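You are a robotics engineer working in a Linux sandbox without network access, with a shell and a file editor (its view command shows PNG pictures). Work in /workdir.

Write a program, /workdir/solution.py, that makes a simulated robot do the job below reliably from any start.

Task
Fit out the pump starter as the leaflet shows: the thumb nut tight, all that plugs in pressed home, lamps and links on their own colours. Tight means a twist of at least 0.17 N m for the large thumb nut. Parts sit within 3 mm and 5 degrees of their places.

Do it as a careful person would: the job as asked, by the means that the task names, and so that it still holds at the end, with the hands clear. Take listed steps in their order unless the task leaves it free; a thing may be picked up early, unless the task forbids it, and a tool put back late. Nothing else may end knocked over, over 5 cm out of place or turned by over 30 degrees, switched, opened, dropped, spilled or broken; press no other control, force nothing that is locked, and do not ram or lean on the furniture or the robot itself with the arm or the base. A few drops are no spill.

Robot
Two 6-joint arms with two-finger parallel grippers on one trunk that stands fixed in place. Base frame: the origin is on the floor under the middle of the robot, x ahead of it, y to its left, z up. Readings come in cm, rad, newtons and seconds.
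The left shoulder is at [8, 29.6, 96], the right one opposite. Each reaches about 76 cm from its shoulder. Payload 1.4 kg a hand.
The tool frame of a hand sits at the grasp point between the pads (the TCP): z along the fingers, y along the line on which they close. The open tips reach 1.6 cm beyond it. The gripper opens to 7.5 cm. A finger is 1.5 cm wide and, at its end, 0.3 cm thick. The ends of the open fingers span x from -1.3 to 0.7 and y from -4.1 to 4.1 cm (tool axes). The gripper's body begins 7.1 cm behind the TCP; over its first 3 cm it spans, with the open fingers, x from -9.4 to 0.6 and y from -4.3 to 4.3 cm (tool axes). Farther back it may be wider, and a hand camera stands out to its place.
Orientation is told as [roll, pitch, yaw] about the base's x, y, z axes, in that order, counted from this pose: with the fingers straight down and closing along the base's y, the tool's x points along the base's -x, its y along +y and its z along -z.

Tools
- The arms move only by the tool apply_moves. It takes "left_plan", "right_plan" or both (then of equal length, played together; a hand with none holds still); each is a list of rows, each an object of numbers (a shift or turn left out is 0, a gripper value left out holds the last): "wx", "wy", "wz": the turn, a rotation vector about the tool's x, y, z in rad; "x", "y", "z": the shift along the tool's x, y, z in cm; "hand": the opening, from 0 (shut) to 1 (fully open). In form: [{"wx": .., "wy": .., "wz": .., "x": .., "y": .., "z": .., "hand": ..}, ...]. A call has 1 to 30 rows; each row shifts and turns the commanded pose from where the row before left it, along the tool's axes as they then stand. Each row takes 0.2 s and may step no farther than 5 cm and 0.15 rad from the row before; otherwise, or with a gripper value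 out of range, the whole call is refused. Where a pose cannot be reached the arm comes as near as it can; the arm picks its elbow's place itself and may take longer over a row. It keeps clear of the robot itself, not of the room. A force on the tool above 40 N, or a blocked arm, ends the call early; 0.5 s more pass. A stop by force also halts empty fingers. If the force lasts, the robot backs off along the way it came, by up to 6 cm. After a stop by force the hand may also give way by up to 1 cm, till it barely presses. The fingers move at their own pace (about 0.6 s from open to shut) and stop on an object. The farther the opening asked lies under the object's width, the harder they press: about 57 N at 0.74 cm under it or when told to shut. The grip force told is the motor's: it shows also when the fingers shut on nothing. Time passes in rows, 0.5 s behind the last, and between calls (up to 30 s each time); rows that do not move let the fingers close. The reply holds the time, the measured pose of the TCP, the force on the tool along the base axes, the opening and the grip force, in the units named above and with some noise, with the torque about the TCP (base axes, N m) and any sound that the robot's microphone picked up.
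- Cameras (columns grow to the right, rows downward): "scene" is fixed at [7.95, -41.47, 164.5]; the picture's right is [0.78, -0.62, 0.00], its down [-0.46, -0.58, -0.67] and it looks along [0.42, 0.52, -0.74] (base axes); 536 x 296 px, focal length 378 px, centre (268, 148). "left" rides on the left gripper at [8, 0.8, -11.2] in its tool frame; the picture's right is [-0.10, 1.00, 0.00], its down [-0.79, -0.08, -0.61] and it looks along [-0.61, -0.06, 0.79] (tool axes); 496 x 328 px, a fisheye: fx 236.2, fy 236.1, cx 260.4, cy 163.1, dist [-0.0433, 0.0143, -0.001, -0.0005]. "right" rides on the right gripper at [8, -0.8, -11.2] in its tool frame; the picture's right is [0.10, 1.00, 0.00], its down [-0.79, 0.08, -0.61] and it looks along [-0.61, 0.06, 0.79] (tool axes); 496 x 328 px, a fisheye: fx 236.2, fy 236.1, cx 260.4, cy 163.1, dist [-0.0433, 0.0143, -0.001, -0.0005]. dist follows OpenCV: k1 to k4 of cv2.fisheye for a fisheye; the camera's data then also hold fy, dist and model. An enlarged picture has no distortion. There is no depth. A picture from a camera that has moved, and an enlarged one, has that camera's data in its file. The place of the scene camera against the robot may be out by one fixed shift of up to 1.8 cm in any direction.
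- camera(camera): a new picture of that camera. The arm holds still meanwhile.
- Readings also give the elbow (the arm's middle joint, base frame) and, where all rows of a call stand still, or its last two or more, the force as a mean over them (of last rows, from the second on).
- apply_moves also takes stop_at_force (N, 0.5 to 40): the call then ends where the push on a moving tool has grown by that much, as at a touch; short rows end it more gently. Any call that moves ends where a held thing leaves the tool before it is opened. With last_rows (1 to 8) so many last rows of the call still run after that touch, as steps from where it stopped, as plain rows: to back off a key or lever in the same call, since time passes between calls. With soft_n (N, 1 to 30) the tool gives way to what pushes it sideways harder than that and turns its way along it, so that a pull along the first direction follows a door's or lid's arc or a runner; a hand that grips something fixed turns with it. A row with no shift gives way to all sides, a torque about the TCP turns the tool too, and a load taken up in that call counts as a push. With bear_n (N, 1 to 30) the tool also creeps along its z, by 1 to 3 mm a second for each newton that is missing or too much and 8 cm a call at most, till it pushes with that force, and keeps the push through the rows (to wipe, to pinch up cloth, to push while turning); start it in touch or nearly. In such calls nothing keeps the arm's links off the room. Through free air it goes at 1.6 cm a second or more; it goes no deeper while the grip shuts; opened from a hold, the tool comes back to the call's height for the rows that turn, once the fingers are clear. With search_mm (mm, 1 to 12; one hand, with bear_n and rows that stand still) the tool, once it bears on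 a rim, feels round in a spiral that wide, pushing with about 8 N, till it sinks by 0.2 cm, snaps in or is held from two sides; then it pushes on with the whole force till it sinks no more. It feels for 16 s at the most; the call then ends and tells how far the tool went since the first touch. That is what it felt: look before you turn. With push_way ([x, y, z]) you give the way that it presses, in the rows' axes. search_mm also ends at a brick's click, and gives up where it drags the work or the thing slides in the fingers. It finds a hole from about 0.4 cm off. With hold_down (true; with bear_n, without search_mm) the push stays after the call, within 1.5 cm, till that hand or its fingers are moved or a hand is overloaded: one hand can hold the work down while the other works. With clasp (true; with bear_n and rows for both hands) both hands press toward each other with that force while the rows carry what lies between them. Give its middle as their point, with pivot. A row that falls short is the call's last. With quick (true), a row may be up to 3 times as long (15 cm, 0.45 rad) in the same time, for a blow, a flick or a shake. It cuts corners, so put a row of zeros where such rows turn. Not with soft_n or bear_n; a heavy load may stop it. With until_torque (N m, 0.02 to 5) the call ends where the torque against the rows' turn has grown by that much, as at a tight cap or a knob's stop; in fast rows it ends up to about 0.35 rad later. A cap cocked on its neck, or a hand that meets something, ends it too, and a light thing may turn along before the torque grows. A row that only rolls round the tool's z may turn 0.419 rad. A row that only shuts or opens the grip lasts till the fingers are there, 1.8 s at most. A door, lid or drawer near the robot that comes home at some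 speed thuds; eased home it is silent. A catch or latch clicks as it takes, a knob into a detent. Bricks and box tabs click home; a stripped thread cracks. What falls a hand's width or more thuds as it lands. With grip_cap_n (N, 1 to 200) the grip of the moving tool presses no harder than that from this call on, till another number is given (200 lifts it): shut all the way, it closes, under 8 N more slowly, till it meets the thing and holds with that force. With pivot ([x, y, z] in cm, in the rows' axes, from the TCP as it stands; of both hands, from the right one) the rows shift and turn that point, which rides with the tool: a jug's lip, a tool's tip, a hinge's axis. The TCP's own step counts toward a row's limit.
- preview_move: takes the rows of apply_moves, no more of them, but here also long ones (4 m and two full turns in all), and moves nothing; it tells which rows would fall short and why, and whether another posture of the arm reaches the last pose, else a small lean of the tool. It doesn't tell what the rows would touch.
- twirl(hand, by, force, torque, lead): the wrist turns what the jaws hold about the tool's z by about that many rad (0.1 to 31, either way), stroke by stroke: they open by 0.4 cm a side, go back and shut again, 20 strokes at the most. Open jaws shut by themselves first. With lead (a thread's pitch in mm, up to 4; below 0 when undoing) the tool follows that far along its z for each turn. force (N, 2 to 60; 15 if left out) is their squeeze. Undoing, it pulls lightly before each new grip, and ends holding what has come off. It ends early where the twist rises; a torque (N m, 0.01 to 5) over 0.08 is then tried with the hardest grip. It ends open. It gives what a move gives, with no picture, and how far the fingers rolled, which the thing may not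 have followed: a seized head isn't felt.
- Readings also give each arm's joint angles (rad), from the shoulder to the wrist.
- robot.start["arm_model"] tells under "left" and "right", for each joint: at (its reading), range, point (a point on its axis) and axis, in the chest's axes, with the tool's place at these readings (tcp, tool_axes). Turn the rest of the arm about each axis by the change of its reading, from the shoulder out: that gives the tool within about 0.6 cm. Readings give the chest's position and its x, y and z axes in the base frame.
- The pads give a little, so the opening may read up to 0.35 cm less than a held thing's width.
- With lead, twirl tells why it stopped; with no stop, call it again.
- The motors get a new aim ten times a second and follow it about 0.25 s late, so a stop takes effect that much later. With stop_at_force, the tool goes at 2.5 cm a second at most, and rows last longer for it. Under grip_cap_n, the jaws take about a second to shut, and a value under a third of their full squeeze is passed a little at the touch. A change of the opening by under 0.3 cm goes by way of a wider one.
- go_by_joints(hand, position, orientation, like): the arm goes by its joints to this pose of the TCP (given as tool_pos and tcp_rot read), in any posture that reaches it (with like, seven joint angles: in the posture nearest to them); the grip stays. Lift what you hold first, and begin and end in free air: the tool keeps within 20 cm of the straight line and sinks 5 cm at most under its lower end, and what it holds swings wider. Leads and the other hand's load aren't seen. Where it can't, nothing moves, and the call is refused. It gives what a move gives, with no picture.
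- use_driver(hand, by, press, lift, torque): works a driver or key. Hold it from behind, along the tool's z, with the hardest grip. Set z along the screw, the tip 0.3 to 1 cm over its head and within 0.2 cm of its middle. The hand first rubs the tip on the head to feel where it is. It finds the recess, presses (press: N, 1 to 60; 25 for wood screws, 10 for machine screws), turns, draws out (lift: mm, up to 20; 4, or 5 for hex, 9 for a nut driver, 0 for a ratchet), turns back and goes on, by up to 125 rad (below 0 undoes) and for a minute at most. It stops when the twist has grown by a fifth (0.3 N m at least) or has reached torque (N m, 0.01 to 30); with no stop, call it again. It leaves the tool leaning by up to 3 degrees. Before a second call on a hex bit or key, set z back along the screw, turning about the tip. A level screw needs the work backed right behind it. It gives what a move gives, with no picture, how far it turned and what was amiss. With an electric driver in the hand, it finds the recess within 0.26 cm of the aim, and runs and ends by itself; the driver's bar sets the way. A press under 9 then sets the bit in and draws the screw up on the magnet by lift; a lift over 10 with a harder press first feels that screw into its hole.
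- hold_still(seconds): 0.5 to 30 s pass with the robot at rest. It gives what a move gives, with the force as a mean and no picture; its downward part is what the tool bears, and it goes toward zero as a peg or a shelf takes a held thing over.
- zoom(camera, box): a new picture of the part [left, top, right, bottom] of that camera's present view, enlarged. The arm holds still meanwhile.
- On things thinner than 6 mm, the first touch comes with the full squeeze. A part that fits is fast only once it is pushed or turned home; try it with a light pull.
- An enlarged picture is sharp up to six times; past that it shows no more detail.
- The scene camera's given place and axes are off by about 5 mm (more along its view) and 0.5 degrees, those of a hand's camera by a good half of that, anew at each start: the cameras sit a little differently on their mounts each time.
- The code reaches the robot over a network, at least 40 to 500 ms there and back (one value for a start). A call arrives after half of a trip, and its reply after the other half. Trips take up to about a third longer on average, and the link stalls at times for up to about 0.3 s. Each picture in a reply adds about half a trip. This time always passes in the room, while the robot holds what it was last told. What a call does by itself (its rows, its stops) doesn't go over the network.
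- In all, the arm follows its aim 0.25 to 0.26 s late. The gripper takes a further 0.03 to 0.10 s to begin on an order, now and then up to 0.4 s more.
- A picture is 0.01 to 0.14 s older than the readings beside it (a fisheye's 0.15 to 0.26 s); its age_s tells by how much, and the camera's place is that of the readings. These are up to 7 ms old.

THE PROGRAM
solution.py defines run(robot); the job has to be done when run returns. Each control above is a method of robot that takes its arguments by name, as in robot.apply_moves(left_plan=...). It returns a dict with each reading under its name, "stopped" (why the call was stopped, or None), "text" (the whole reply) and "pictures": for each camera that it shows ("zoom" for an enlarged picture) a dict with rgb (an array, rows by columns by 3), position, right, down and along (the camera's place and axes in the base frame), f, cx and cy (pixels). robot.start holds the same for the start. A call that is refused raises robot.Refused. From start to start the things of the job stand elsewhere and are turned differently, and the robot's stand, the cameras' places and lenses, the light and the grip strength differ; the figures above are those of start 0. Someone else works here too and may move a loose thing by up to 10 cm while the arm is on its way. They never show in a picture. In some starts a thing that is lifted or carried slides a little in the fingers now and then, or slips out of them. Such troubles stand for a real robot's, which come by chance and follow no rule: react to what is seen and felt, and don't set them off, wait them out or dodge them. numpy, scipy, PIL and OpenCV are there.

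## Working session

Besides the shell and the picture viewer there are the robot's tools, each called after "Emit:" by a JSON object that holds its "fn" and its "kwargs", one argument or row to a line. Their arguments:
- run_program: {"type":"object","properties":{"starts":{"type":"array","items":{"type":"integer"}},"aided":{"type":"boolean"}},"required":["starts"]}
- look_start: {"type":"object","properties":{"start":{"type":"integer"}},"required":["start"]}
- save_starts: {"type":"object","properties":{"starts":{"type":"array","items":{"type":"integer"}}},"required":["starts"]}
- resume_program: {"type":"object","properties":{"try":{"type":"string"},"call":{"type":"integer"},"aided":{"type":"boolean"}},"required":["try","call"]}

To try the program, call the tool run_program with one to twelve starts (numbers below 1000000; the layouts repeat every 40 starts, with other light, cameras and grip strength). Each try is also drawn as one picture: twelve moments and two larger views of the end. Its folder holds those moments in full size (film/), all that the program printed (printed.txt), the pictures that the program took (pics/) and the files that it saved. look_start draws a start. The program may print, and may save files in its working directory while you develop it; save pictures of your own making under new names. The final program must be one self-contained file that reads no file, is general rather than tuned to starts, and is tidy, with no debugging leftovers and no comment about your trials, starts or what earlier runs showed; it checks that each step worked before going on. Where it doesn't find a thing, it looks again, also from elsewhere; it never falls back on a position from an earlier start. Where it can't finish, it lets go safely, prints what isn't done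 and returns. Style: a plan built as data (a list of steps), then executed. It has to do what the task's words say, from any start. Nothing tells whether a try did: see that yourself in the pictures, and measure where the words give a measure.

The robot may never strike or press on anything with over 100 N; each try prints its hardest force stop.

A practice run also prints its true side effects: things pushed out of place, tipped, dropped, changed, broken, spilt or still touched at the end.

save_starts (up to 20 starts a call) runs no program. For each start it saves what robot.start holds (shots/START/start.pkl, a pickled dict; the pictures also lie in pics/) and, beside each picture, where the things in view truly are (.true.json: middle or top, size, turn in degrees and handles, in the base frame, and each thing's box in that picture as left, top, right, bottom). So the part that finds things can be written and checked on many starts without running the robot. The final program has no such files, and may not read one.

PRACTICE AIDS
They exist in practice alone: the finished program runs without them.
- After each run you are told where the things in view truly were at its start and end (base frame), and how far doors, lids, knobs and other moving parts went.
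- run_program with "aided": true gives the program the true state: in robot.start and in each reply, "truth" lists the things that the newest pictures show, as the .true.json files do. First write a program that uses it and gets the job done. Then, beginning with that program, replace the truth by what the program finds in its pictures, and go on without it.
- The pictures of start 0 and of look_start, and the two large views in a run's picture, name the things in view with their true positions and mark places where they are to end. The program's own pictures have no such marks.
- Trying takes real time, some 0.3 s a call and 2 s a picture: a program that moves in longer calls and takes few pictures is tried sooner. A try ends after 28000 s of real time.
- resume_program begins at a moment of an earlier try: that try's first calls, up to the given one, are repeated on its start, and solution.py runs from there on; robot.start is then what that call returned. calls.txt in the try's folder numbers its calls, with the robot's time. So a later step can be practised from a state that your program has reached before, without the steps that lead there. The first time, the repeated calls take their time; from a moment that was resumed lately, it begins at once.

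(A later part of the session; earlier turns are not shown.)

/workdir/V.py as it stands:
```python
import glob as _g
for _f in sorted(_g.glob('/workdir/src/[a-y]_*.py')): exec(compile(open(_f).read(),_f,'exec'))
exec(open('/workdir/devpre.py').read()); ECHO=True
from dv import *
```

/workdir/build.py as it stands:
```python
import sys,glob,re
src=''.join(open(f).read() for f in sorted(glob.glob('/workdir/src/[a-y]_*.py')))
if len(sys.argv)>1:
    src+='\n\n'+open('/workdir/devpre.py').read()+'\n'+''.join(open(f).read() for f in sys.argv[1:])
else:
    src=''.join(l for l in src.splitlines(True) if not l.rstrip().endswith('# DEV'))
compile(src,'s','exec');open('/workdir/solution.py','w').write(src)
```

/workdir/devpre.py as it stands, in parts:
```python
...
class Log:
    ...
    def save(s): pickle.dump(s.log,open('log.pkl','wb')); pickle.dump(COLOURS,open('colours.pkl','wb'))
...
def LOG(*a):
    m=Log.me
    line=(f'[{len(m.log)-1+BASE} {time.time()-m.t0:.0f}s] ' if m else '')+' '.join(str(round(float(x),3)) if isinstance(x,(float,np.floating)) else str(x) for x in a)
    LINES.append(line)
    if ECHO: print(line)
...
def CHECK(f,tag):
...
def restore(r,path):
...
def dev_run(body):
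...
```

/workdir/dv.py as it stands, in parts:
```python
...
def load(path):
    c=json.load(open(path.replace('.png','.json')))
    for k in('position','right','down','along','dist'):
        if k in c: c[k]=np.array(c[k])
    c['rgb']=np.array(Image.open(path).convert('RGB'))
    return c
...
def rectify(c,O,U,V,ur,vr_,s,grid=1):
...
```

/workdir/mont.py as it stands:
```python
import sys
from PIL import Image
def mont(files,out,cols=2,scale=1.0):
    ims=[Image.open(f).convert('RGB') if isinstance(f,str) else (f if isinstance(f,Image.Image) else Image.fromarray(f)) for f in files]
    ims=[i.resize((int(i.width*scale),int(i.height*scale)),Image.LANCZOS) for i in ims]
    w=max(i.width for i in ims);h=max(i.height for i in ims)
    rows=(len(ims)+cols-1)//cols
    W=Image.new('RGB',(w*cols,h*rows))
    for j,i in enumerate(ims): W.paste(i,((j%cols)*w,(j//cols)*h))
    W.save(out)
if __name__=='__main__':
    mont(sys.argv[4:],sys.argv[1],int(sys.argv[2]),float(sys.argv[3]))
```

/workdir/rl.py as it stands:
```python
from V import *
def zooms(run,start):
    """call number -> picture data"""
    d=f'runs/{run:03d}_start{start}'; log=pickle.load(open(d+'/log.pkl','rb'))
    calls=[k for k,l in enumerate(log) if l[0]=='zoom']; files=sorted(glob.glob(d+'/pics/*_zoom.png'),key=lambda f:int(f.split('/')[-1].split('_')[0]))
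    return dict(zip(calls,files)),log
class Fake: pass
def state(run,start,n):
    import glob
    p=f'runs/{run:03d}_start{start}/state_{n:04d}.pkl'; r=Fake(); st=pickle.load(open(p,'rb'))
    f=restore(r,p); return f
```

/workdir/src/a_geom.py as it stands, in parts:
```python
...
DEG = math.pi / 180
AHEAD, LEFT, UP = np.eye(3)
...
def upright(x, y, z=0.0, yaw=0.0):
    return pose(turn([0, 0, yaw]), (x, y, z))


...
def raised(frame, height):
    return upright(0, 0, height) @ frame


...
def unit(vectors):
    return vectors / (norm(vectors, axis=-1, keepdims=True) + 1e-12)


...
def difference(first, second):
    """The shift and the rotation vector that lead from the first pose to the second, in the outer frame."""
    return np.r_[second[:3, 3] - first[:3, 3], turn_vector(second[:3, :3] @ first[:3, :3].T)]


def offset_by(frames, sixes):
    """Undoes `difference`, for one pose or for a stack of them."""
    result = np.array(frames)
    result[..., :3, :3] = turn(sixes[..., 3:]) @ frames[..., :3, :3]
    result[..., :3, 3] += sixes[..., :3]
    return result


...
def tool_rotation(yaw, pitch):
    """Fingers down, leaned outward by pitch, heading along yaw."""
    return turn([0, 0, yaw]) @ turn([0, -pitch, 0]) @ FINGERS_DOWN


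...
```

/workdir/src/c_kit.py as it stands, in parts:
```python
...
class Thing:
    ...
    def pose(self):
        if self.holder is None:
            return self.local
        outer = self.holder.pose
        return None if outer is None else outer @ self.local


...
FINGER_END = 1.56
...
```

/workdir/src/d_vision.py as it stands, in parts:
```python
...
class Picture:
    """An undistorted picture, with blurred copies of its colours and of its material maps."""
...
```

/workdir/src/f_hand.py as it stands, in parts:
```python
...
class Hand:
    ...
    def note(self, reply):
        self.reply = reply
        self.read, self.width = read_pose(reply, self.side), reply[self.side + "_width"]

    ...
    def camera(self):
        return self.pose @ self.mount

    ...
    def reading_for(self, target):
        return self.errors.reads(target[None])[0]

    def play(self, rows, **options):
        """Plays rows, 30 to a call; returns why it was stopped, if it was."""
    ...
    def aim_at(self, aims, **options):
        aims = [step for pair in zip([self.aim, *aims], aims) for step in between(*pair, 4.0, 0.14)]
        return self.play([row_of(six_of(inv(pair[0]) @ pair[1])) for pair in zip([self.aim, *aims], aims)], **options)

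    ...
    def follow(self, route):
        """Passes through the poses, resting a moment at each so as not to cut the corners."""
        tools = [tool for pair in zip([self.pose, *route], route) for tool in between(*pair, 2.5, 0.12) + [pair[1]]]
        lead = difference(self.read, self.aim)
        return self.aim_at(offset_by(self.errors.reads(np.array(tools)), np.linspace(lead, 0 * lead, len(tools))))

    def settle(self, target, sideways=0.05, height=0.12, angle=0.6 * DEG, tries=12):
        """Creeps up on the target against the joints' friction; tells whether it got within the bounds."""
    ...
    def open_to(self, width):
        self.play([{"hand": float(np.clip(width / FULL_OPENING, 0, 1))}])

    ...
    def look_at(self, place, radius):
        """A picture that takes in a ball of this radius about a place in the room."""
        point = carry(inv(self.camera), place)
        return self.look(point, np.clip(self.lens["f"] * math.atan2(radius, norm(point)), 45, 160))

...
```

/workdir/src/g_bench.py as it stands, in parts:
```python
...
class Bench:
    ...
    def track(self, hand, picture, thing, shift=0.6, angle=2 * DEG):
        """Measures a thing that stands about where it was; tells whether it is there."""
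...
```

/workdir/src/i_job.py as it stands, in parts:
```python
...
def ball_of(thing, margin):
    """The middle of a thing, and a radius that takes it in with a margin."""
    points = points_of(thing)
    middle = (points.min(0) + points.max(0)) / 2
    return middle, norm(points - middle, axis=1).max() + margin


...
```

```bash
cd /workdir; ./L 17 7 | cut -c1-140; ls runs/017_start7/pics runs/017_start7/*.pkl | grep -v json | tr '\n' ' '; python mont.py v/a.png 3 0.9 $(ls runs/017_start7/*board.jpg | sed -n 3p) $(ls runs/017_start7/*grip.jpg | sed -n 2p) $(ls runs/017_start7/pics/*zoom.png | sed -n '5p;7p;9p')
```

```text
[365] path left 1 .17
[368] track left board .85 271 [-.052 -.153 .002 -. -.001 .003]
[368] grip thumb nut [.92] 34 [-.003 -.077 .001 -. .002 .001]
[374] track left board .76 179 [-.023 -.056 -.01 -. .002 .004]
[375] grip thumb nut [.7] 68 [.016 -.001 -.011 .001 .003 -.001]
[376] lined up [.042 -.014 1.521 . .003 .001]
[379] lowered [.005 .002 .583 -. .005 .001]
[380] press 1.5 [-.024 -.067 .547 .003 . -.002] [2.5 -1.7 3.3] [-.04, .18, -.08]
[381] press 3 [-.038 -.07 .463 .004 -.005 .002] [-.7 1.4 3.5] [.02, .0, -.02]
[382] press 4.5 [-.034 -.101 .38 .004 -.001 .001] [-.6 -.3 5.6] [.05, -.01, -.02]
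[383] press 6 [-.026 -.001 .31 .004 -. .001] [-.3 -1.6 7.9] [-.04, .11, -.06]
[385] track left board .74 207 [-.071 -.023 -.275 -.002 .005 .005]
[385] grip thumb nut [.89] 32 [.012 -. .001 . -. -.]
[385] at [.013 -.003 .505]
[386] CHECK on 386
[387] turn 30 [.069 .098 .552 .006 -.015 .023] [2.6 -1.2 4.9] [-.04, .02, .07]
[388] turn 15 [.057 .075 .484 .003 -.012 .023] [-1.9 -.6 5.7] [-.15, -.12, .08]
[389] turn 0 [.017 .008 .443 .003 -.005 .017] [-4.2 1.3 6.7] [-.02, -.17, .11]
[390] turn -15 [-.057 -.041 .419 .001 -.007 .015] [-2.4 .5 3.1] [-.03, .08, .06]
[391] turn -30 [-.081 -.044 .384 .003 -.004 .012] [-3.3 .4 4.1] [-.13, -.08, .09]
[392] turn -45 [-.084 .007 .383 .004 -.002 .012] [-4.1 -.6 3.3] [-.18, -.04, .06]
[395] track left board .78 190 [-.058 -.194 -.023 .004 . -.007]
[395] grip thumb nut [.86] 31 [.008 .001 .01 . -. -.]
[395] at [.028 -.051 .556]
[396] CHECK turned 396
[397] press -2 [.034 -.036 .639 -.004 -.012 .01] [-.7 .3 -2.3] [-.16, .19, .02]
[398] press -4 [.073 -.051 .706 -.002 -.012 .01] [-7. -.2 -3.2] [-.16, -.06, .0]
[399] press -6 [.075 -.08 .795 -.001 -.014 .008] [-8.3 .9 -4.7] [-.11, .04, -.01]
[401] track left board .76 188 [.117 -.033 .227 . -.003 -.007]
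[401] grip thumb nut [.83] 30 [.001 . .011 . -.001 .]
[401] at [.012 -.045 .633]
runs/017_start7/colours.pkl runs/017_start7/log.pkl runs/017_start7/state_0386.pkl runs/017_start7/state_0396.pkl  runs/017_start7/pics: 407_zoom.png 410_zoom.png 417_zoom.png 418_zoom.png 428_zoom.png 429_zoom.png 438_zoom.png 439_zoom.png 445_zoom.png 446_zoom.png 
```

View /workdir/v/a.png

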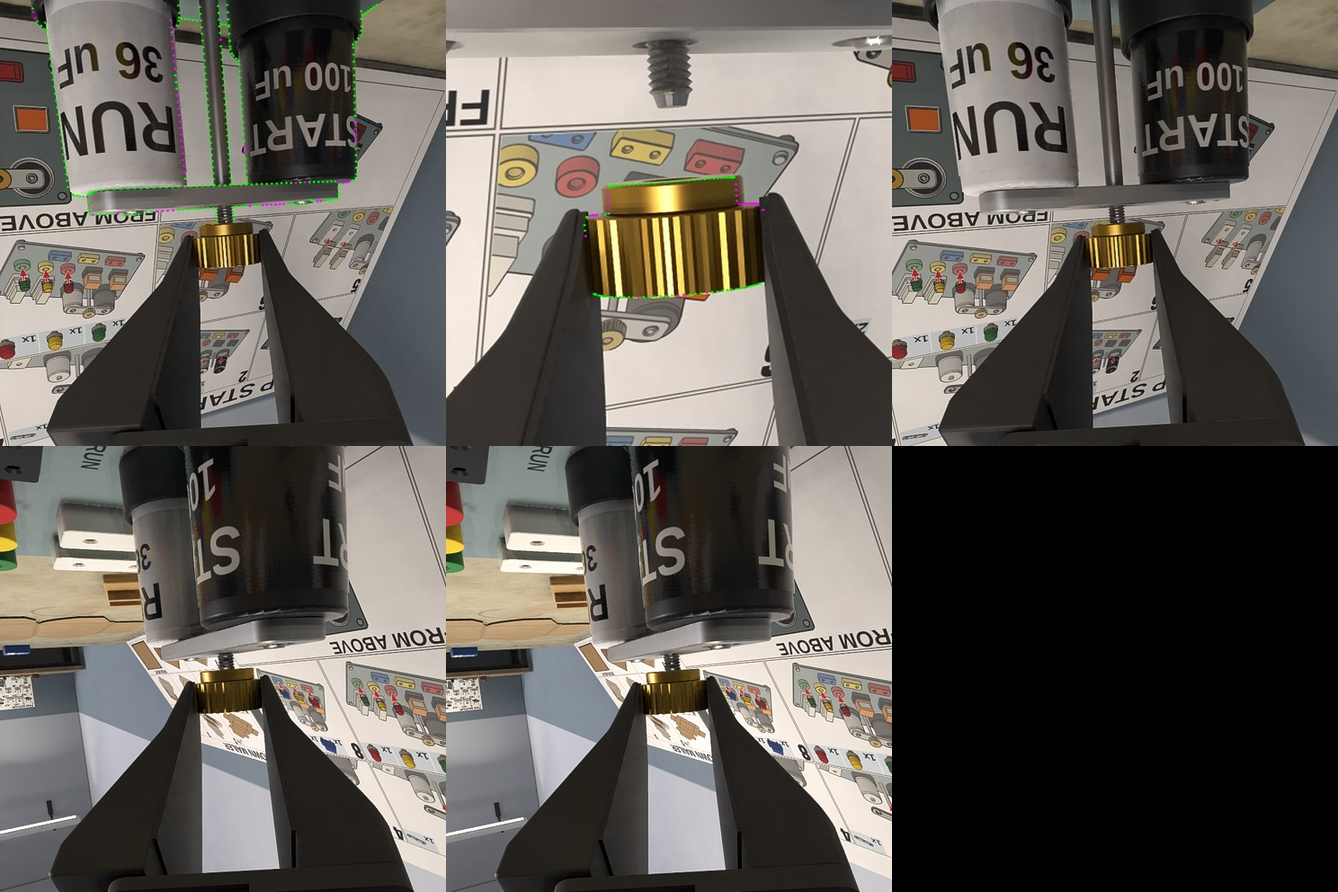

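```bash
cd /workdir; tail -2 runs/017_start7/calls.txt; cat > x3.py <<'E'
def body(r):
    f=restore(r,'/workdir/runs/017_start7/state_0396.pkl'); p=f.things['thumb nut']; h=p.holder
    seat=f.board.pose@p.seat; rad=math.atan2(*(seat[:3,3]-h.arm.base)[[1,0]])
    R=tool_rotation(0,55*DEG); grasp=pose(R,np.array([0,0,1.05])-R[:,2]*(FINGER_END-.42))
    ht=.56
    tool=lambda a,ht:raised(seat,ht)@upright(0,0,0,rad+a*DEG)@grasp
    for k in range(18):
        h.play([{'hand':4.2/7.5}],grip_cap_n=20)
        h.follow([tool(-40,ht+.7),tool(0,ht+.8),tool(45,ht+.6)])
        p.holder,p.local=f.board,raised(p.seat,ht)
        h.settle(tool(45,ht),.2,.2,2*DEG)
        if k%3==0:
            pc=h.look_at(*ball_of(p,5.5)); f.track(h,pc,f.board)
            fit=f.fit(h,pc,p,p.pose,[.03,.03,.15],.3*DEG); e=difference(seat,h.camera@fit.pose); LOG('nut',fit.quality,e[:3]); ht=e[2]
            h.settle(tool(45,ht),.12,.15,1.5*DEG)
        lead=difference(h.read,h.aim)
        h.open_to(0); T=[]
        for a in (15,-15,-45):
            aims=[offset_by(h.reading_for(tool(b,ht-.05*(45-b)/90)),lead) for b in np.linspace(a+30,a,7)[1:]]
            h.aim_at(aims)
            T+=[round(h.reply['left_torque'][2],2),round(difference(tool(a,ht),h.pose)[5],3)]
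        LOG('stroke',k,h.width,h.reply['left_grip_force'],[float(t) for t in T],h.force,difference(tool(-45,ht),h.pose)[:3])
        ht=max(ht-.045,0)
        if k in(11,17): CHECK(f,'s')
run=dev_run(body)
E
python build.py x3.py; cat > t7.py <<'E'
from rl import *
f=state(17,7,386); h=f.hands['left']; p=f.things['thumb nut']
c=load('runs/017_start7/pics/428_zoom.png'); T=inv(f.board.pose)@h.camera
c.update(position=T[:3,3],right=T[:3,0],down=T[:3,1],along=T[:3,2]); u=unit(np.cross(UP,np.array([4.6,4.6,0])-T[:3,3])); 
a=rectify(c,(4.6,4.6,0),u,UP,(-2,2),(7,11),.008,.5)
f=state(16,7,365); h=f.hands['left']
log=pickle.load(open('runs/017_start7/log.pkl','rb')); 
f=state(17,7,386); h=f.hands['left']; h.note([l[2] for l in log[:10] if 'left_tool_pos' in l[2]][-1]); f.things['thumb nut'].holder=h
c=load('runs/017_start7/pics/417_zoom.png'); f.track(h,Picture(c,h.gain),f.board); T=inv(f.board.pose)@h.camera; c=load('runs/017_start7/pics/418_zoom.png')
c.update(position=T[:3,3],right=T[:3,0],down=T[:3,1],along=T[:3,2]); b=rectify(c,(4.6,4.6,0),u,UP,(-2,2),(7,11),.008,.5)
Image.fromarray(np.hstack([a,b])).save('v/a.png')
E
OMP_NUM_THREADS=1 python t7.py
```

```text
401 518.7 s zoom
402 519.5 s zoom
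track left board 0.79 183 [ 0.006  0.006  0.199  0.001  0.001 -0.004]
```

Emit:
{"fn": "resume_program", "kwargs": {
  "try": "017_start7",
  "call": 396
}}

```text
start 7: the program ran to its end; ended at 813 s after 171 calls; force stops 0; side effects: ps nut is still touched; picture: runs/018_start7/film.png
truly, at the start (base frame, cm): start capacitor middle [64.1, 33.6, 77.6], turned -103.0 degrees; run capacitor middle [62.0, 22.5, 77.6], turned -64.0 degrees; capacitor strap middle [70.0, -17.3, 76.0], turned -77.0 degrees; fuse carrier middle [52.1, 28.7, 76.5], turned -117.0 degrees; plug-in relay middle [45.1, 32.2, 76.7], turned -117.0 degrees; fuse carrier middle [49.6, 23.7, 76.5], turned -117.0 degrees; plug-in relay middle [42.6, 27.2, 76.7], turned -117.0 degrees; red pilot lamp middle [51.7, -15.4, 76.3], turned -95.0 degrees; red link plug middle [45.3, -19.5, 76.2], turned -95.0 degrees; yellow pilot lamp middle [51.3, -19.8, 76.3], turned -95.0 degrees; yellow link plug middle [46.1, -10.4, 76.2], turned -95.0 degrees; green pilot lamp middle [52.0, -11.1, 76.3], turned -95.0 degrees; blue link plug middle [45.7, -14.9, 76.2], turned -95.0 degrees; large thumb nut middle [66.8, -6.7, 74.7], turned -70.0 degrees; fuse block middle [47.6, 27.8, 74.7], turned -117.0 degrees; lamp block middle [48.7, -15.2, 74.7], turned -95.0 degrees
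truly, at the end (base frame, cm): start capacitor middle [65.1, 15.8, 78.8], turned -153.0 degrees; run capacitor middle [65.1, 9.4, 78.8], turned -157.0 degrees; capacitor strap middle [65.1, 12.6, 82.1], turned -88.0 degrees; fuse carrier middle [52.1, 28.7, 76.5], turned -117.0 degrees; plug-in relay middle [45.1, 32.2, 76.7], turned -117.0 degrees; fuse carrier middle [49.6, 23.7, 76.5], turned -117.0 degrees; plug-in relay middle [42.6, 27.2, 76.7], turned -117.0 degrees; red pilot lamp middle [51.7, -15.4, 76.3], turned -95.0 degrees; red link plug middle [45.3, -19.5, 76.2], turned -95.0 degrees; yellow pilot lamp middle [51.3, -19.8, 76.3], turned -95.0 degrees; yellow link plug middle [46.1, -10.4, 76.2], turned -95.0 degrees; green pilot lamp middle [52.0, -11.1, 76.3], turned -95.0 degrees; blue link plug middle [45.7, -14.9, 76.2], turned -95.0 degrees; large thumb nut middle [65.1, 12.6, 83.2], turned 88.0 degrees; pump starter leaflet middle [81.4, 13.4, 87.3], turned -93.0 degrees; fuse block middle [47.6, 27.8, 74.7], turned -117.0 degrees
```

```bash
cd /workdir; ./L 18 7 'nut|stroke|SAID|STOP|Err' | cut -c1-150
```

```text
[401] nut .814 [-. .001 .571]
[406] stroke 0 2.3 17.4 [.08, .023, .07, .023, .09, .02] [-3.7 .7 -1.2] [.024 .007 -.225]
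[413] stroke 1 2.31 16.2 [.11, .026, .11, .023, .05, .022] [-4.6 .8 1.1] [-.031 .074 -.06]
[429] stroke 2 2.32 16.2 [.02, .017, .1, .025, .15, .033] [-7.4 .7 -.1] [.004 .261 -.134]
[434] nut .738 [. .001 .486]
[438] stroke 3 2.32 16.6 [.09, .026, .08, .02, .05, .027] [-4.8 .2 .1] [.006 .071 -.296]
[445] stroke 4 2.31 16.4 [.04, .02, .1, .019, .01, .008] [3.6 .6 1.5] [-.02 .131 .026]
[452] stroke 5 2.32 16.1 [.08, .028, .06, .022, .09, .023] [-7.5 .4 .] [.025 .13 -.211]
[457] nut .744 [. .002 .409]
[461] stroke 6 2.29 16.4 [.06, .023, .07, .021, .03, .021] [-7.5 .5 .1] [.037 .073 -.108]
[468] stroke 7 2.33 16.9 [.08, .021, .06, .014, .1, .02] [-6.2 .4 .8] [.028 .128 -.112]
[478] stroke 8 2.32 16.9 [.07, .019, .05, .014, -.02, .014] [-6.7 -.6 -1.7] [.035 -.028 -.205]
[484] nut .818 [.003 -.004 .331]
[491] stroke 9 2.32 16.5 [.09, .021, .1, .014, .07, .021] [-4.4 -.7 -.5] [-.001 .09 -.214]
[498] stroke 10 2.31 16.3 [.07, .028, .08, .017, .09, .015] [-6.3 .3 .6] [.041 .054 -.018]
[506] stroke 11 2.34 16.2 [.13, .028, .05, .016, .11, .021] [-7. -.1 -.4] [-.044 .07 -.471]
[512] nut .826 [.004 -.004 .255]
[524] stroke 12 2.32 16.5 [.05, .016, .08, .017, .06, .025] [-1.6 .2 .2] [-.028 .209 .102]
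[535] stroke 13 2.29 15.9 [.03, .013, .06, .012, .05, .015] [-6.1 -.8 -1.4] [-.006 .183 -.136]
[542] stroke 14 2.32 16.7 [.09, .024, .09, .009, .1, .01] [-8.3 -.3 .6] [.035 .063 -.093]
[548] nut .81 [.001 . .176]
[552] stroke 15 2.32 15.9 [.06, .025, .04, .02, .03, .015] [-3. .3 -1.5] [-.092 .024 -.359]
[560] stroke 16 2.28 16.8 [.07, .022, .08, .012, .03, .01] [-9.3 2.9 1.8] [-.037 -.029 -.154]
[567] stroke 17 2.33 16.7 [.06, .021, .09, .016, .1, .02] [1. . 1.] [.055 .184 -.001]
```

View /workdir/v/a.png

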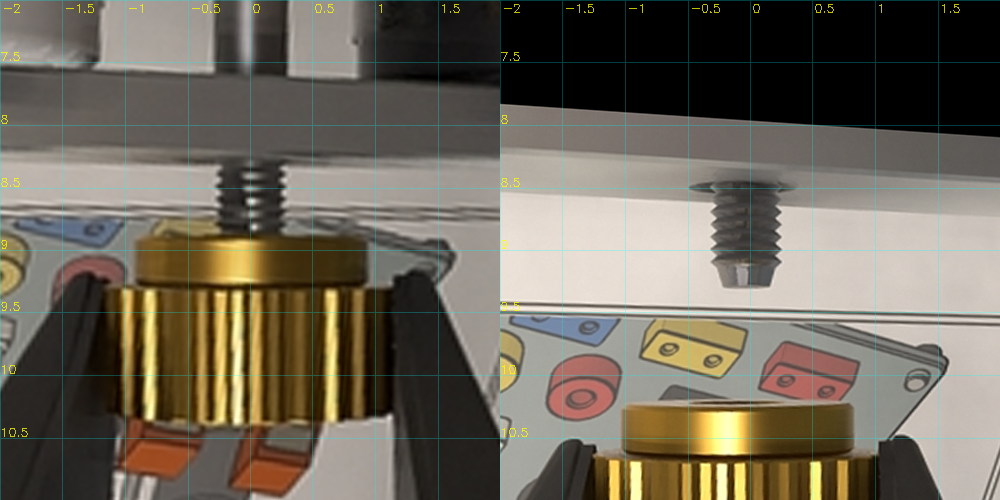

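```bash
cd /workdir; wc src/*.py; cat x3.py; cat x1.py
```

```text
  121   440  3356 src/a_geom.py
   35   311  2156 src/a_mat.py
  104   610  4770 src/b_solid.py
  157  1125  8737 src/c_kit.py
  311  2045 16688 src/d_vision.py
  139   887  7304 src/e_arm.py
  153   771  7156 src/f_hand.py
  170  1112  9494 src/g_bench.py
  233  1469 12501 src/h_plan.py
  298  1743 15429 src/i_job.py
 1721 10513 87591 total
def body(r):
    f=restore(r,'/workdir/runs/017_start7/state_0396.pkl'); p=f.things['thumb nut']; h=p.holder
    seat=f.board.pose@p.seat; rad=math.atan2(*(seat[:3,3]-h.arm.base)[[1,0]])
    R=tool_rotation(0,55*DEG); grasp=pose(R,np.array([0,0,1.05])-R[:,2]*(FINGER_END-.42))
    ht=.56
    tool=lambda a,ht:raised(seat,ht)@upright(0,0,0,rad+a*DEG)@grasp
    for k in range(18):
        h.play([{'hand':4.2/7.5}],grip_cap_n=20)
        h.follow([tool(-40,ht+.7),tool(0,ht+.8),tool(45,ht+.6)])
        p.holder,p.local=f.board,raised(p.seat,ht)
        h.settle(tool(45,ht),.2,.2,2*DEG)
        if k%3==0:
            pc=h.look_at(*ball_of(p,5.5)); f.track(h,pc,f.board)
            fit=f.fit(h,pc,p,p.pose,[.03,.03,.15],.3*DEG); e=difference(seat,h.camera@fit.pose); LOG('nut',fit.quality,e[:3]); ht=e[2]
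            h.settle(tool(45,ht),.12,.15,1.5*DEG)
        lead=difference(h.read,h.aim)
        h.open_to(0); T=[]
        for a in (15,-15,-45):
            aims=[offset_by(h.reading_for(tool(b,ht-.05*(45-b)/90)),lead) for b in np.linspace(a+30,a,7)[1:]]
            h.aim_at(aims)
            T+=[round(h.reply['left_torque'][2],2),round(difference(tool(a,ht),h.pose)[5],3)]
        LOG('stroke',k,h.width,h.reply['left_grip_force'],[float(t) for t in T],h.force,difference(tool(-45,ht),h.pose)[:3])
        ht=max(ht-.045,0)
        if k in(11,17): CHECK(f,'s')
run=dev_run(body)
def body(r):
    f=Fitter(r); f.survey(4)
    for h in f.hands.values(): f.park(h)
    f.set_up_overview(); CHECK(f,'surveyed')
    for name in ('run capacitor','start capacitor','strap'):
        f.install(f.things[name],Fitter.stand)
    def fin(f,part,place): CHECK(f,'nut'); raise Trouble('stop')
    f.install(f.things['thumb nut'],fin)
run=dev_run(body)
```

```bash
cd /workdir; cat src/i_job.py
```

```text
# ---------------------------------------------------------------- handling the parts

LOOKOUT_HEIGHT, LOOKOUT_PITCH = 12.0, 22 * DEG
GIVE = 0.045
NEAR_MISSES = [(0, 0), (-0.17, 0), (0.17, 0), (0, 0), (-0.1, 0.13), (0.1, -0.13), (-0.32, 0), (0.32, 0),
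               (-0.1, -0.13), (0.1, 0.13)]


def points_of(thing):
    return carry(thing.pose, np.concatenate([solid.points for solid in thing.body.solids]))


def ball_of(thing, margin):
    """The middle of a thing, and a radius that takes it in with a margin."""
    points = points_of(thing)
    middle = (points.min(0) + points.max(0)) / 2
    return middle, norm(points - middle, axis=1).max() + margin


class Fitter(Bench):
    """Takes the parts from where they lie to where they belong."""

    def terrain(self, *without):
        things = [thing for thing in self.known(*without) if not isinstance(thing.holder, Hand)]
        return Terrain(np.full(GRID_SHAPE, self.level if things else 0, np.float32), things)

    def travel(self, hand, target):
        """Takes the hand to a pose by a free way, with the other one parked."""
        for other in self.hands.values():
            if other is not hand and not other.parked:
                self.park(other)
        self.go(hand, target)

    def go(self, hand, target):
        loads = [carry(part.local, skin(part.body, 0.8)) for part in self.riders(hand)]
        probes = np.concatenate([PROBES] + [np.c_[load, np.tile([1, 0, 0], (len(load), 1))] for load in loads])
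        if hand.follow(find_path(hand, self.terrain(), target, probes)):
            raise Trouble("the hand was stopped on its way")

    def park(self, hand):
        self.go(hand, pose(tool_rotation(0, 12 * DEG), hand.arm.base + [21, 0, 5]))
        hand.parked = True

    def survey(self, least=0):
        """Visits lookouts, at least so many, until every loose thing is found."""
        for count, (side, x, y, yaw) in enumerate(LOOKOUTS):
            if count >= least and not self.missing():
                return
            hand = self.hands[side]
            self.travel(hand, pose(tool_rotation(yaw * DEG, LOOKOUT_PITCH), (x, y, hand.arm.base[2] + LOOKOUT_HEIGHT)))
            if hand.mount is hand.told_mount:
                hand.find_mount()
            self.take_stock(hand)

    def stopovers(self, part, terrain):
        """Poses in which the part may be left for a moment: on bare table, or laid across two empty sockets."""
        middle = carry(self.board.pose, (-12, 0, 0))
        grid = np.stack(np.meshgrid(np.arange(-8, 5, 2.0), np.arange(-20, 21, 2.0), [0]), -1).reshape(-1, 3) + middle
        bare = (terrain.layers[..., 0] < self.level + 0.1) & (self.table_area() > 0)
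        room = cv2.distanceTransform(bare.astype(np.uint8), cv2.DIST_L2, 3)[cells_of(grid)] * CELL
        rating = np.minimum(room, 7) - 0.15 * norm(grid - middle, axis=1)
        spots = []
        for index in np.argsort(-rating):
            if room[index] > radius_of(part.body) + 1 and all(norm(grid[index] - spot) > 5 for spot in spots):
                spots.append(grid[index])
        rests = [spin @ rest for rest in resting_poses(part)
                 for spin in yaws(1 if part.is_round and abs(rest[2, 2]) > 0.9 else 8)]
        places = [upright(*spot) @ rest for spot in spots[:3] for rest in rests]
        if is_long(part):
            empty = [other.seat[:3, 3] for other in self.things.values()
                     if isinstance(other, Part) and other.seat[2, 3] == SOCKET_TOP and not other.home]
            places = places[:len(rests)] + [self.board.pose @ upright(*(a + b) / 2, math.atan2(a[0] - b[0], b[1] - a[1]))
                                            for a, b in itertools.permutations(empty, 2) if b[1] > a[1] and norm(a - b) < 5.5]
        return places

    def route(self, part):
        terrain = self.terrain(part)
        return Route(part, list(self.hands.values()), terrain, self.board.pose @ part.seat, self.stopovers(part, terrain))

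    def locate(self, hand, picture, part):
        """Measures a part that rests on another thing; tells whether it is there, or at least may be hidden there."""
        if not self.prominence(hand, picture, part):
            return True
        fit = self.fit(hand, picture, part, part.pose, [0.3, 0.3, 0.1], np.array([1, 1, 5]) * DEG)
        LOG("locate", part.name, round(fit.quality, 2), fit.count, difference(part.pose, hand.camera @ fit.pose))  # DEV
        SHOW([picture], part.body, fit, self.surroundings(hand, part), part.name)  # DEV
        if fit.quality > GOOD_FIT:
            part.local = levelled(inv(part.holder.pose) @ hand.camera @ fit.pose, part.local)
        return fit.quality > GOOD_FIT

    def inspect_grip(self, hand, part, picture=None):
        """Measures how the part sits between the fingers; tells by how much it has slid."""
        self.feel_grip(hand, part)
        picture = picture or hand.look_at(*ball_of(part, 0.8))
        others, before = self.surroundings(hand, part), part.local
        guess, tool = inv(hand.mount) @ before, inv(before)
        doubt = part.doubt + doubt_about(tool, [0.02, 0.01, 0.02], np.array([0.1, 0.3, 0.1]) * DEG)
        fits = [fit_surely(picture, part.body, guess, doubt, others, FINE)]
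        for shift, angle in ((0.25, 6 * DEG), (0.6, 20 * DEG)):
            if max(fit.quality for fit in fits) < 0.7:
                wider = doubt + doubt_about(tool, [shift, 0.05, shift], [1 * DEG, angle, 1 * DEG])
                fits.append(fit_surely(picture, part.body, guess, wider, others))
        fit = max(enumerate(fits), key=lambda item: item[1].quality - 0.08 * item[0])[1]
        LOG("grip", part.name, np.array([f.quality for f in fits]).round(2), fit.count, difference(before, hand.mount @ fit.pose))  # DEV
        SHOW([picture], part.body, fit, others, "grip")  # DEV
        if fit.quality > (0.35 if fit is fits[0] else 0.6):
            part.local, part.doubt = hand.mount @ fit.pose, fit.doubt
        change = difference(before, part.local)
        return norm(change[:3]) + 2 * norm(change[3:])

    def feel_grip(self, hand, part):
        if hand.width < 0.45:
            part.holder = part.local = None
            raise Trouble("it has slipped out of the fingers")

    def sight(self, hand, part, closely=False):
        """Measures the held part against the board; tells by how much it has slid in the fingers."""
        self.feel_grip(hand, part)
        picture = hand.look_at(*ball_of(part, 5.5))
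        if not self.track(hand, picture, self.board):
            picture = hand.look_at(*ball_of(self.board, 0))
            self.track(hand, picture, self.board, 1.5)
        return self.inspect_grip(hand, part, None if closely else picture)

    def approach(self, part):
        """Brings a hand over the part, planning anew until the plan agrees with what the hand sees there."""
        above = route = None
        for _ in range(4):
            self.survey()
            if part.pose is None:
                raise Trouble("it is nowhere to be seen")
            route = route or self.route(part)
            route.terrain = self.terrain(part)
            move = route.taking()
            LOG("taking", part.name, move.cost, move.hand.side, len(route.stops), six_of(part.pose @ move.stance))  # DEV
            if not np.isfinite(move.cost):
                raise Trouble("no grasp leads to its place")
            hand, tool = move.hand, part.pose @ move.stance
            change = difference(tool, above) if above is not None and not hand.parked else np.full(6, np.inf)
            if norm(change[:3]) < 2.5 and norm(change[3:]) < 25 * DEG:
                return route, move
            above = tool
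            self.travel(hand, self.viewpoint(hand, raised(tool, points_of(part)[:, 2].max() + 5.5 - tool[2, 3])))
            hand.open_to(FULL_OPENING)
            picture = hand.look_at(*ball_of(part, 11.0))
            self.review(hand, picture)
            if part.holder is not None and part.pose is not None:
                self.locate(hand, picture, part)
        raise Trouble("it does not stay in one place")

    def viewpoint(self, hand, tool):
        """The pose itself, or one drawn back toward the shoulder as far as reach demands."""
        for pull in np.arange(0, 8, 0.5):
            drawn = upright(*(pull * unit(hand.arm.base[:2] - tool[:2, 3]))) @ tool
            if strain(hand, drawn[None])[0] < 1.2:
                return drawn
        return tool

    def take(self, part, move):
        hand = move.hand

        def stance(height):
            return raised(part.pose @ move.stance, height)

        hover = points_of(part)[:, 2].max() + 2.2 - stance(0)[2, 3]
        hand.open_to(min(move.opening + 0.4, FULL_OPENING))
        hand.settle(stance(hover), 0.3, 0.7, 2 * DEG)
        hand.move(stance(0.9), 0.7)
        hand.settle(stance(0.5), 0.25, 0.5, 2 * DEG)
        picture = hand.look_at(*ball_of(part, 4.0))
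        if not (self.track(hand, picture, part) if part.holder is None else
                self.track(hand, picture, part.holder) and self.locate(hand, picture, part)):
            raise Trouble("it is not where it was")
        hand.settle(stance(0), 0.1, 0.1, 1 * DEG)
        LOG("settled", difference(stance(0), hand.pose))  # DEV
        start = hand.pose
        held = inv(start) @ part.pose @ move.swivel
        hand.open_to(0)
        LOG("closed", hand.width, move.width, hand.reply[hand.side + "_grip_force"], difference(start, hand.pose))  # DEV
        if abs(hand.width - move.width + 0.1) > 0.5:
            raise Trouble("the fingers did not close on it")
        part.holder, part.local = hand, held
        loose = 3 if is_long(part) else 1
        part.doubt = doubt_about(inv(held), 0.08 * loose, 0.7 * DEG * loose)
        hand.swing(0.15, 0.01)
        hand.move(raised(start, 3.0), 0.4)
        LOG("lifted", difference(start, hand.pose))  # DEV
        self.inspect_grip(hand, part)

    def bring(self, part, route):
        """Carries the held part to just above its next stop; returns that stop and the part's pose there."""
        hand = part.holder
        for _ in range(3):
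            stop, spin = route.placing()
            self.travel(hand, raised(stop.place @ spin, stop.lift + 2) @ inv(part.local))
            if self.sight(hand, part) < 0.3:
                break
        return stop, stop.place @ spin

    def lower(self, hand, part, place, height):
        """Lines the part up over its place and lowers it to this height; returns the aim's lead in free air."""
        def entry(above):
            return upright(*(-above * hand.shoulder_way())) @ raised(place, height) @ inv(part.local)

        hand.settle(entry(0.6), 0.15, 0.25, 1.5 * DEG)
        self.sight(hand, part, True)
        hand.settle(entry(0.3), 0.07, 0.15, 0.8 * DEG)
        LOG("lined up", difference(place, part.pose))  # DEV
        lead = difference(hand.read, hand.aim)
        hand.swing(place[2, 3] + height - 0.12 - part.pose[2, 3], 0.007)
        LOG("lowered", difference(place, part.pose))  # DEV
        return lead

    def press(self, hand, part, place, lead, force):
        """Presses the part down along the line to its place; returns how far aside and how high it still is."""
        base = offset_by(hand.reading_for(raised(place, part.pose[2, 3] - place[2, 3]) @ inv(part.local)), lead)
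        hand.bear(base, (hand.read @ part.local)[:3, 3], -force * UP)
        LOG("press", force, difference(place, part.pose), hand.force, hand.reply[hand.side + "_torque"])  # DEV
        error = difference(place, part.pose)
        return norm(error[:2]), error[2]

    def ease(self, hand, lead):
        hand.bear(offset_by(hand.read, lead), hand.read[:3, 3], 0 * UP)

    def release(self, hand, part, holder, local):
        hand.open_to(hand.width + 1.2)
        part.holder, part.local = holder, local
        hand.swing(0.15, 0.01)
        hand.move(raised(hand.pose, points_of(part)[:, 2].max() + 3.5 - hand.pose[2, 3]), 0.6)

    def lay(self, part, place):
        """Leaves the part at a stopover."""
        hand = part.holder
        lead = self.lower(hand, part, place, 0.05)
        self.press(hand, part, place, lead, 2)
        self.ease(hand, lead)
        rests = levelled(part.pose, place)
        if (np.abs(carry(inv(self.board.pose), rests[:3, 3])[:2]) < self.board.body.solids[0].points[:, :2].max(0)).all():
            self.release(hand, part, self.board, inv(self.board.pose) @ rests)
        else:
            self.release(hand, part, None, rests)

    def aims_round(self, hand, place):
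        """The place, then places beside it, mostly along the line of sight, where the camera judges worst."""
        sight = unit((hand.camera - place)[:3, 3] * [1, 1, 0])
        return [pose(place=along * sight + across * np.cross(UP, sight)) @ place for along, across in NEAR_MISSES]

    def insert(self, part, place, forces, deep_enough):
        """Sets the held part into its seat, and presses with each force in turn as long as it finds its way."""
        hand = part.holder
        for aim in self.aims_round(hand, place):
            lead = self.lower(hand, part, aim, part.travel - 0.05)
            for force in forces:
                aside, height = self.press(hand, part, aim, lead, force)
                blocked = height > part.travel - 0.35 and (aside > 0.45 or force > 7 and height > part.travel - 0.15)
                if blocked or aside > 0.9 or height < deep_enough - 0.35 - GIVE * force or "snap" in hand.reply["text"]:
                    break
            self.ease(hand, lead)
            self.sight(hand, part)
            error = difference(place, part.pose)
            LOG("at", error)  # DEV
            if error[2] < deep_enough and norm(error[:2]) < 0.9:
                part.home = True
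                return self.release(hand, part, self.board, part.seat)
            hand.swing(0.2, 0.01)
            hand.move(raised(hand.pose, max(part.travel + 0.6 - error[2], 0.2)), 0.4)
        raise Trouble("it does not go into its place")

    def stand(self, part, place):
        self.insert(part, place, (1.5, 3, 5, 7.5, 10), 0.8)

    def plug(self, part, place):
        self.insert(part, place, (2, 4, 8, 12, 16, 20, 25, 30), 0.3)

    def confirm(self, hand, part):
        """Tells whether the part shows in its seat, and takes note of where it is if not."""
        picture = hand.look_at(*ball_of(part, 4.0))
        self.track(hand, picture, self.board)
        seat = self.board.pose @ part.seat
        fit = self.fit(hand, picture, part, seat, [0.15, 0.15, 0.4], 3 * DEG)
        error = difference(seat, hand.camera @ fit.pose)
        LOG("confirm", part.name, round(fit.quality, 2), fit.count, error)  # DEV
        SHOW([picture], part.body, fit, self.surroundings(hand, part), "confirm")  # DEV
        return fit.quality > 0.4 and norm(error[:3]) < 0.25

    def install(self, part, finish):
        """Takes the part, by way of stopovers if need be, to its seat, where `finish` fits it."""
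        while not part.home:
            route, move = self.approach(part)
            self.take(part, move)
            CHECK(self, "held")  # DEV
            stop, place = self.bring(part, route)
            if stop is route.stops[0]:
                finish(self, part, place)
            else:
                self.lay(part, place)
            CHECK(self, "put")  # DEV
        self.confirm(move.hand, part)
```

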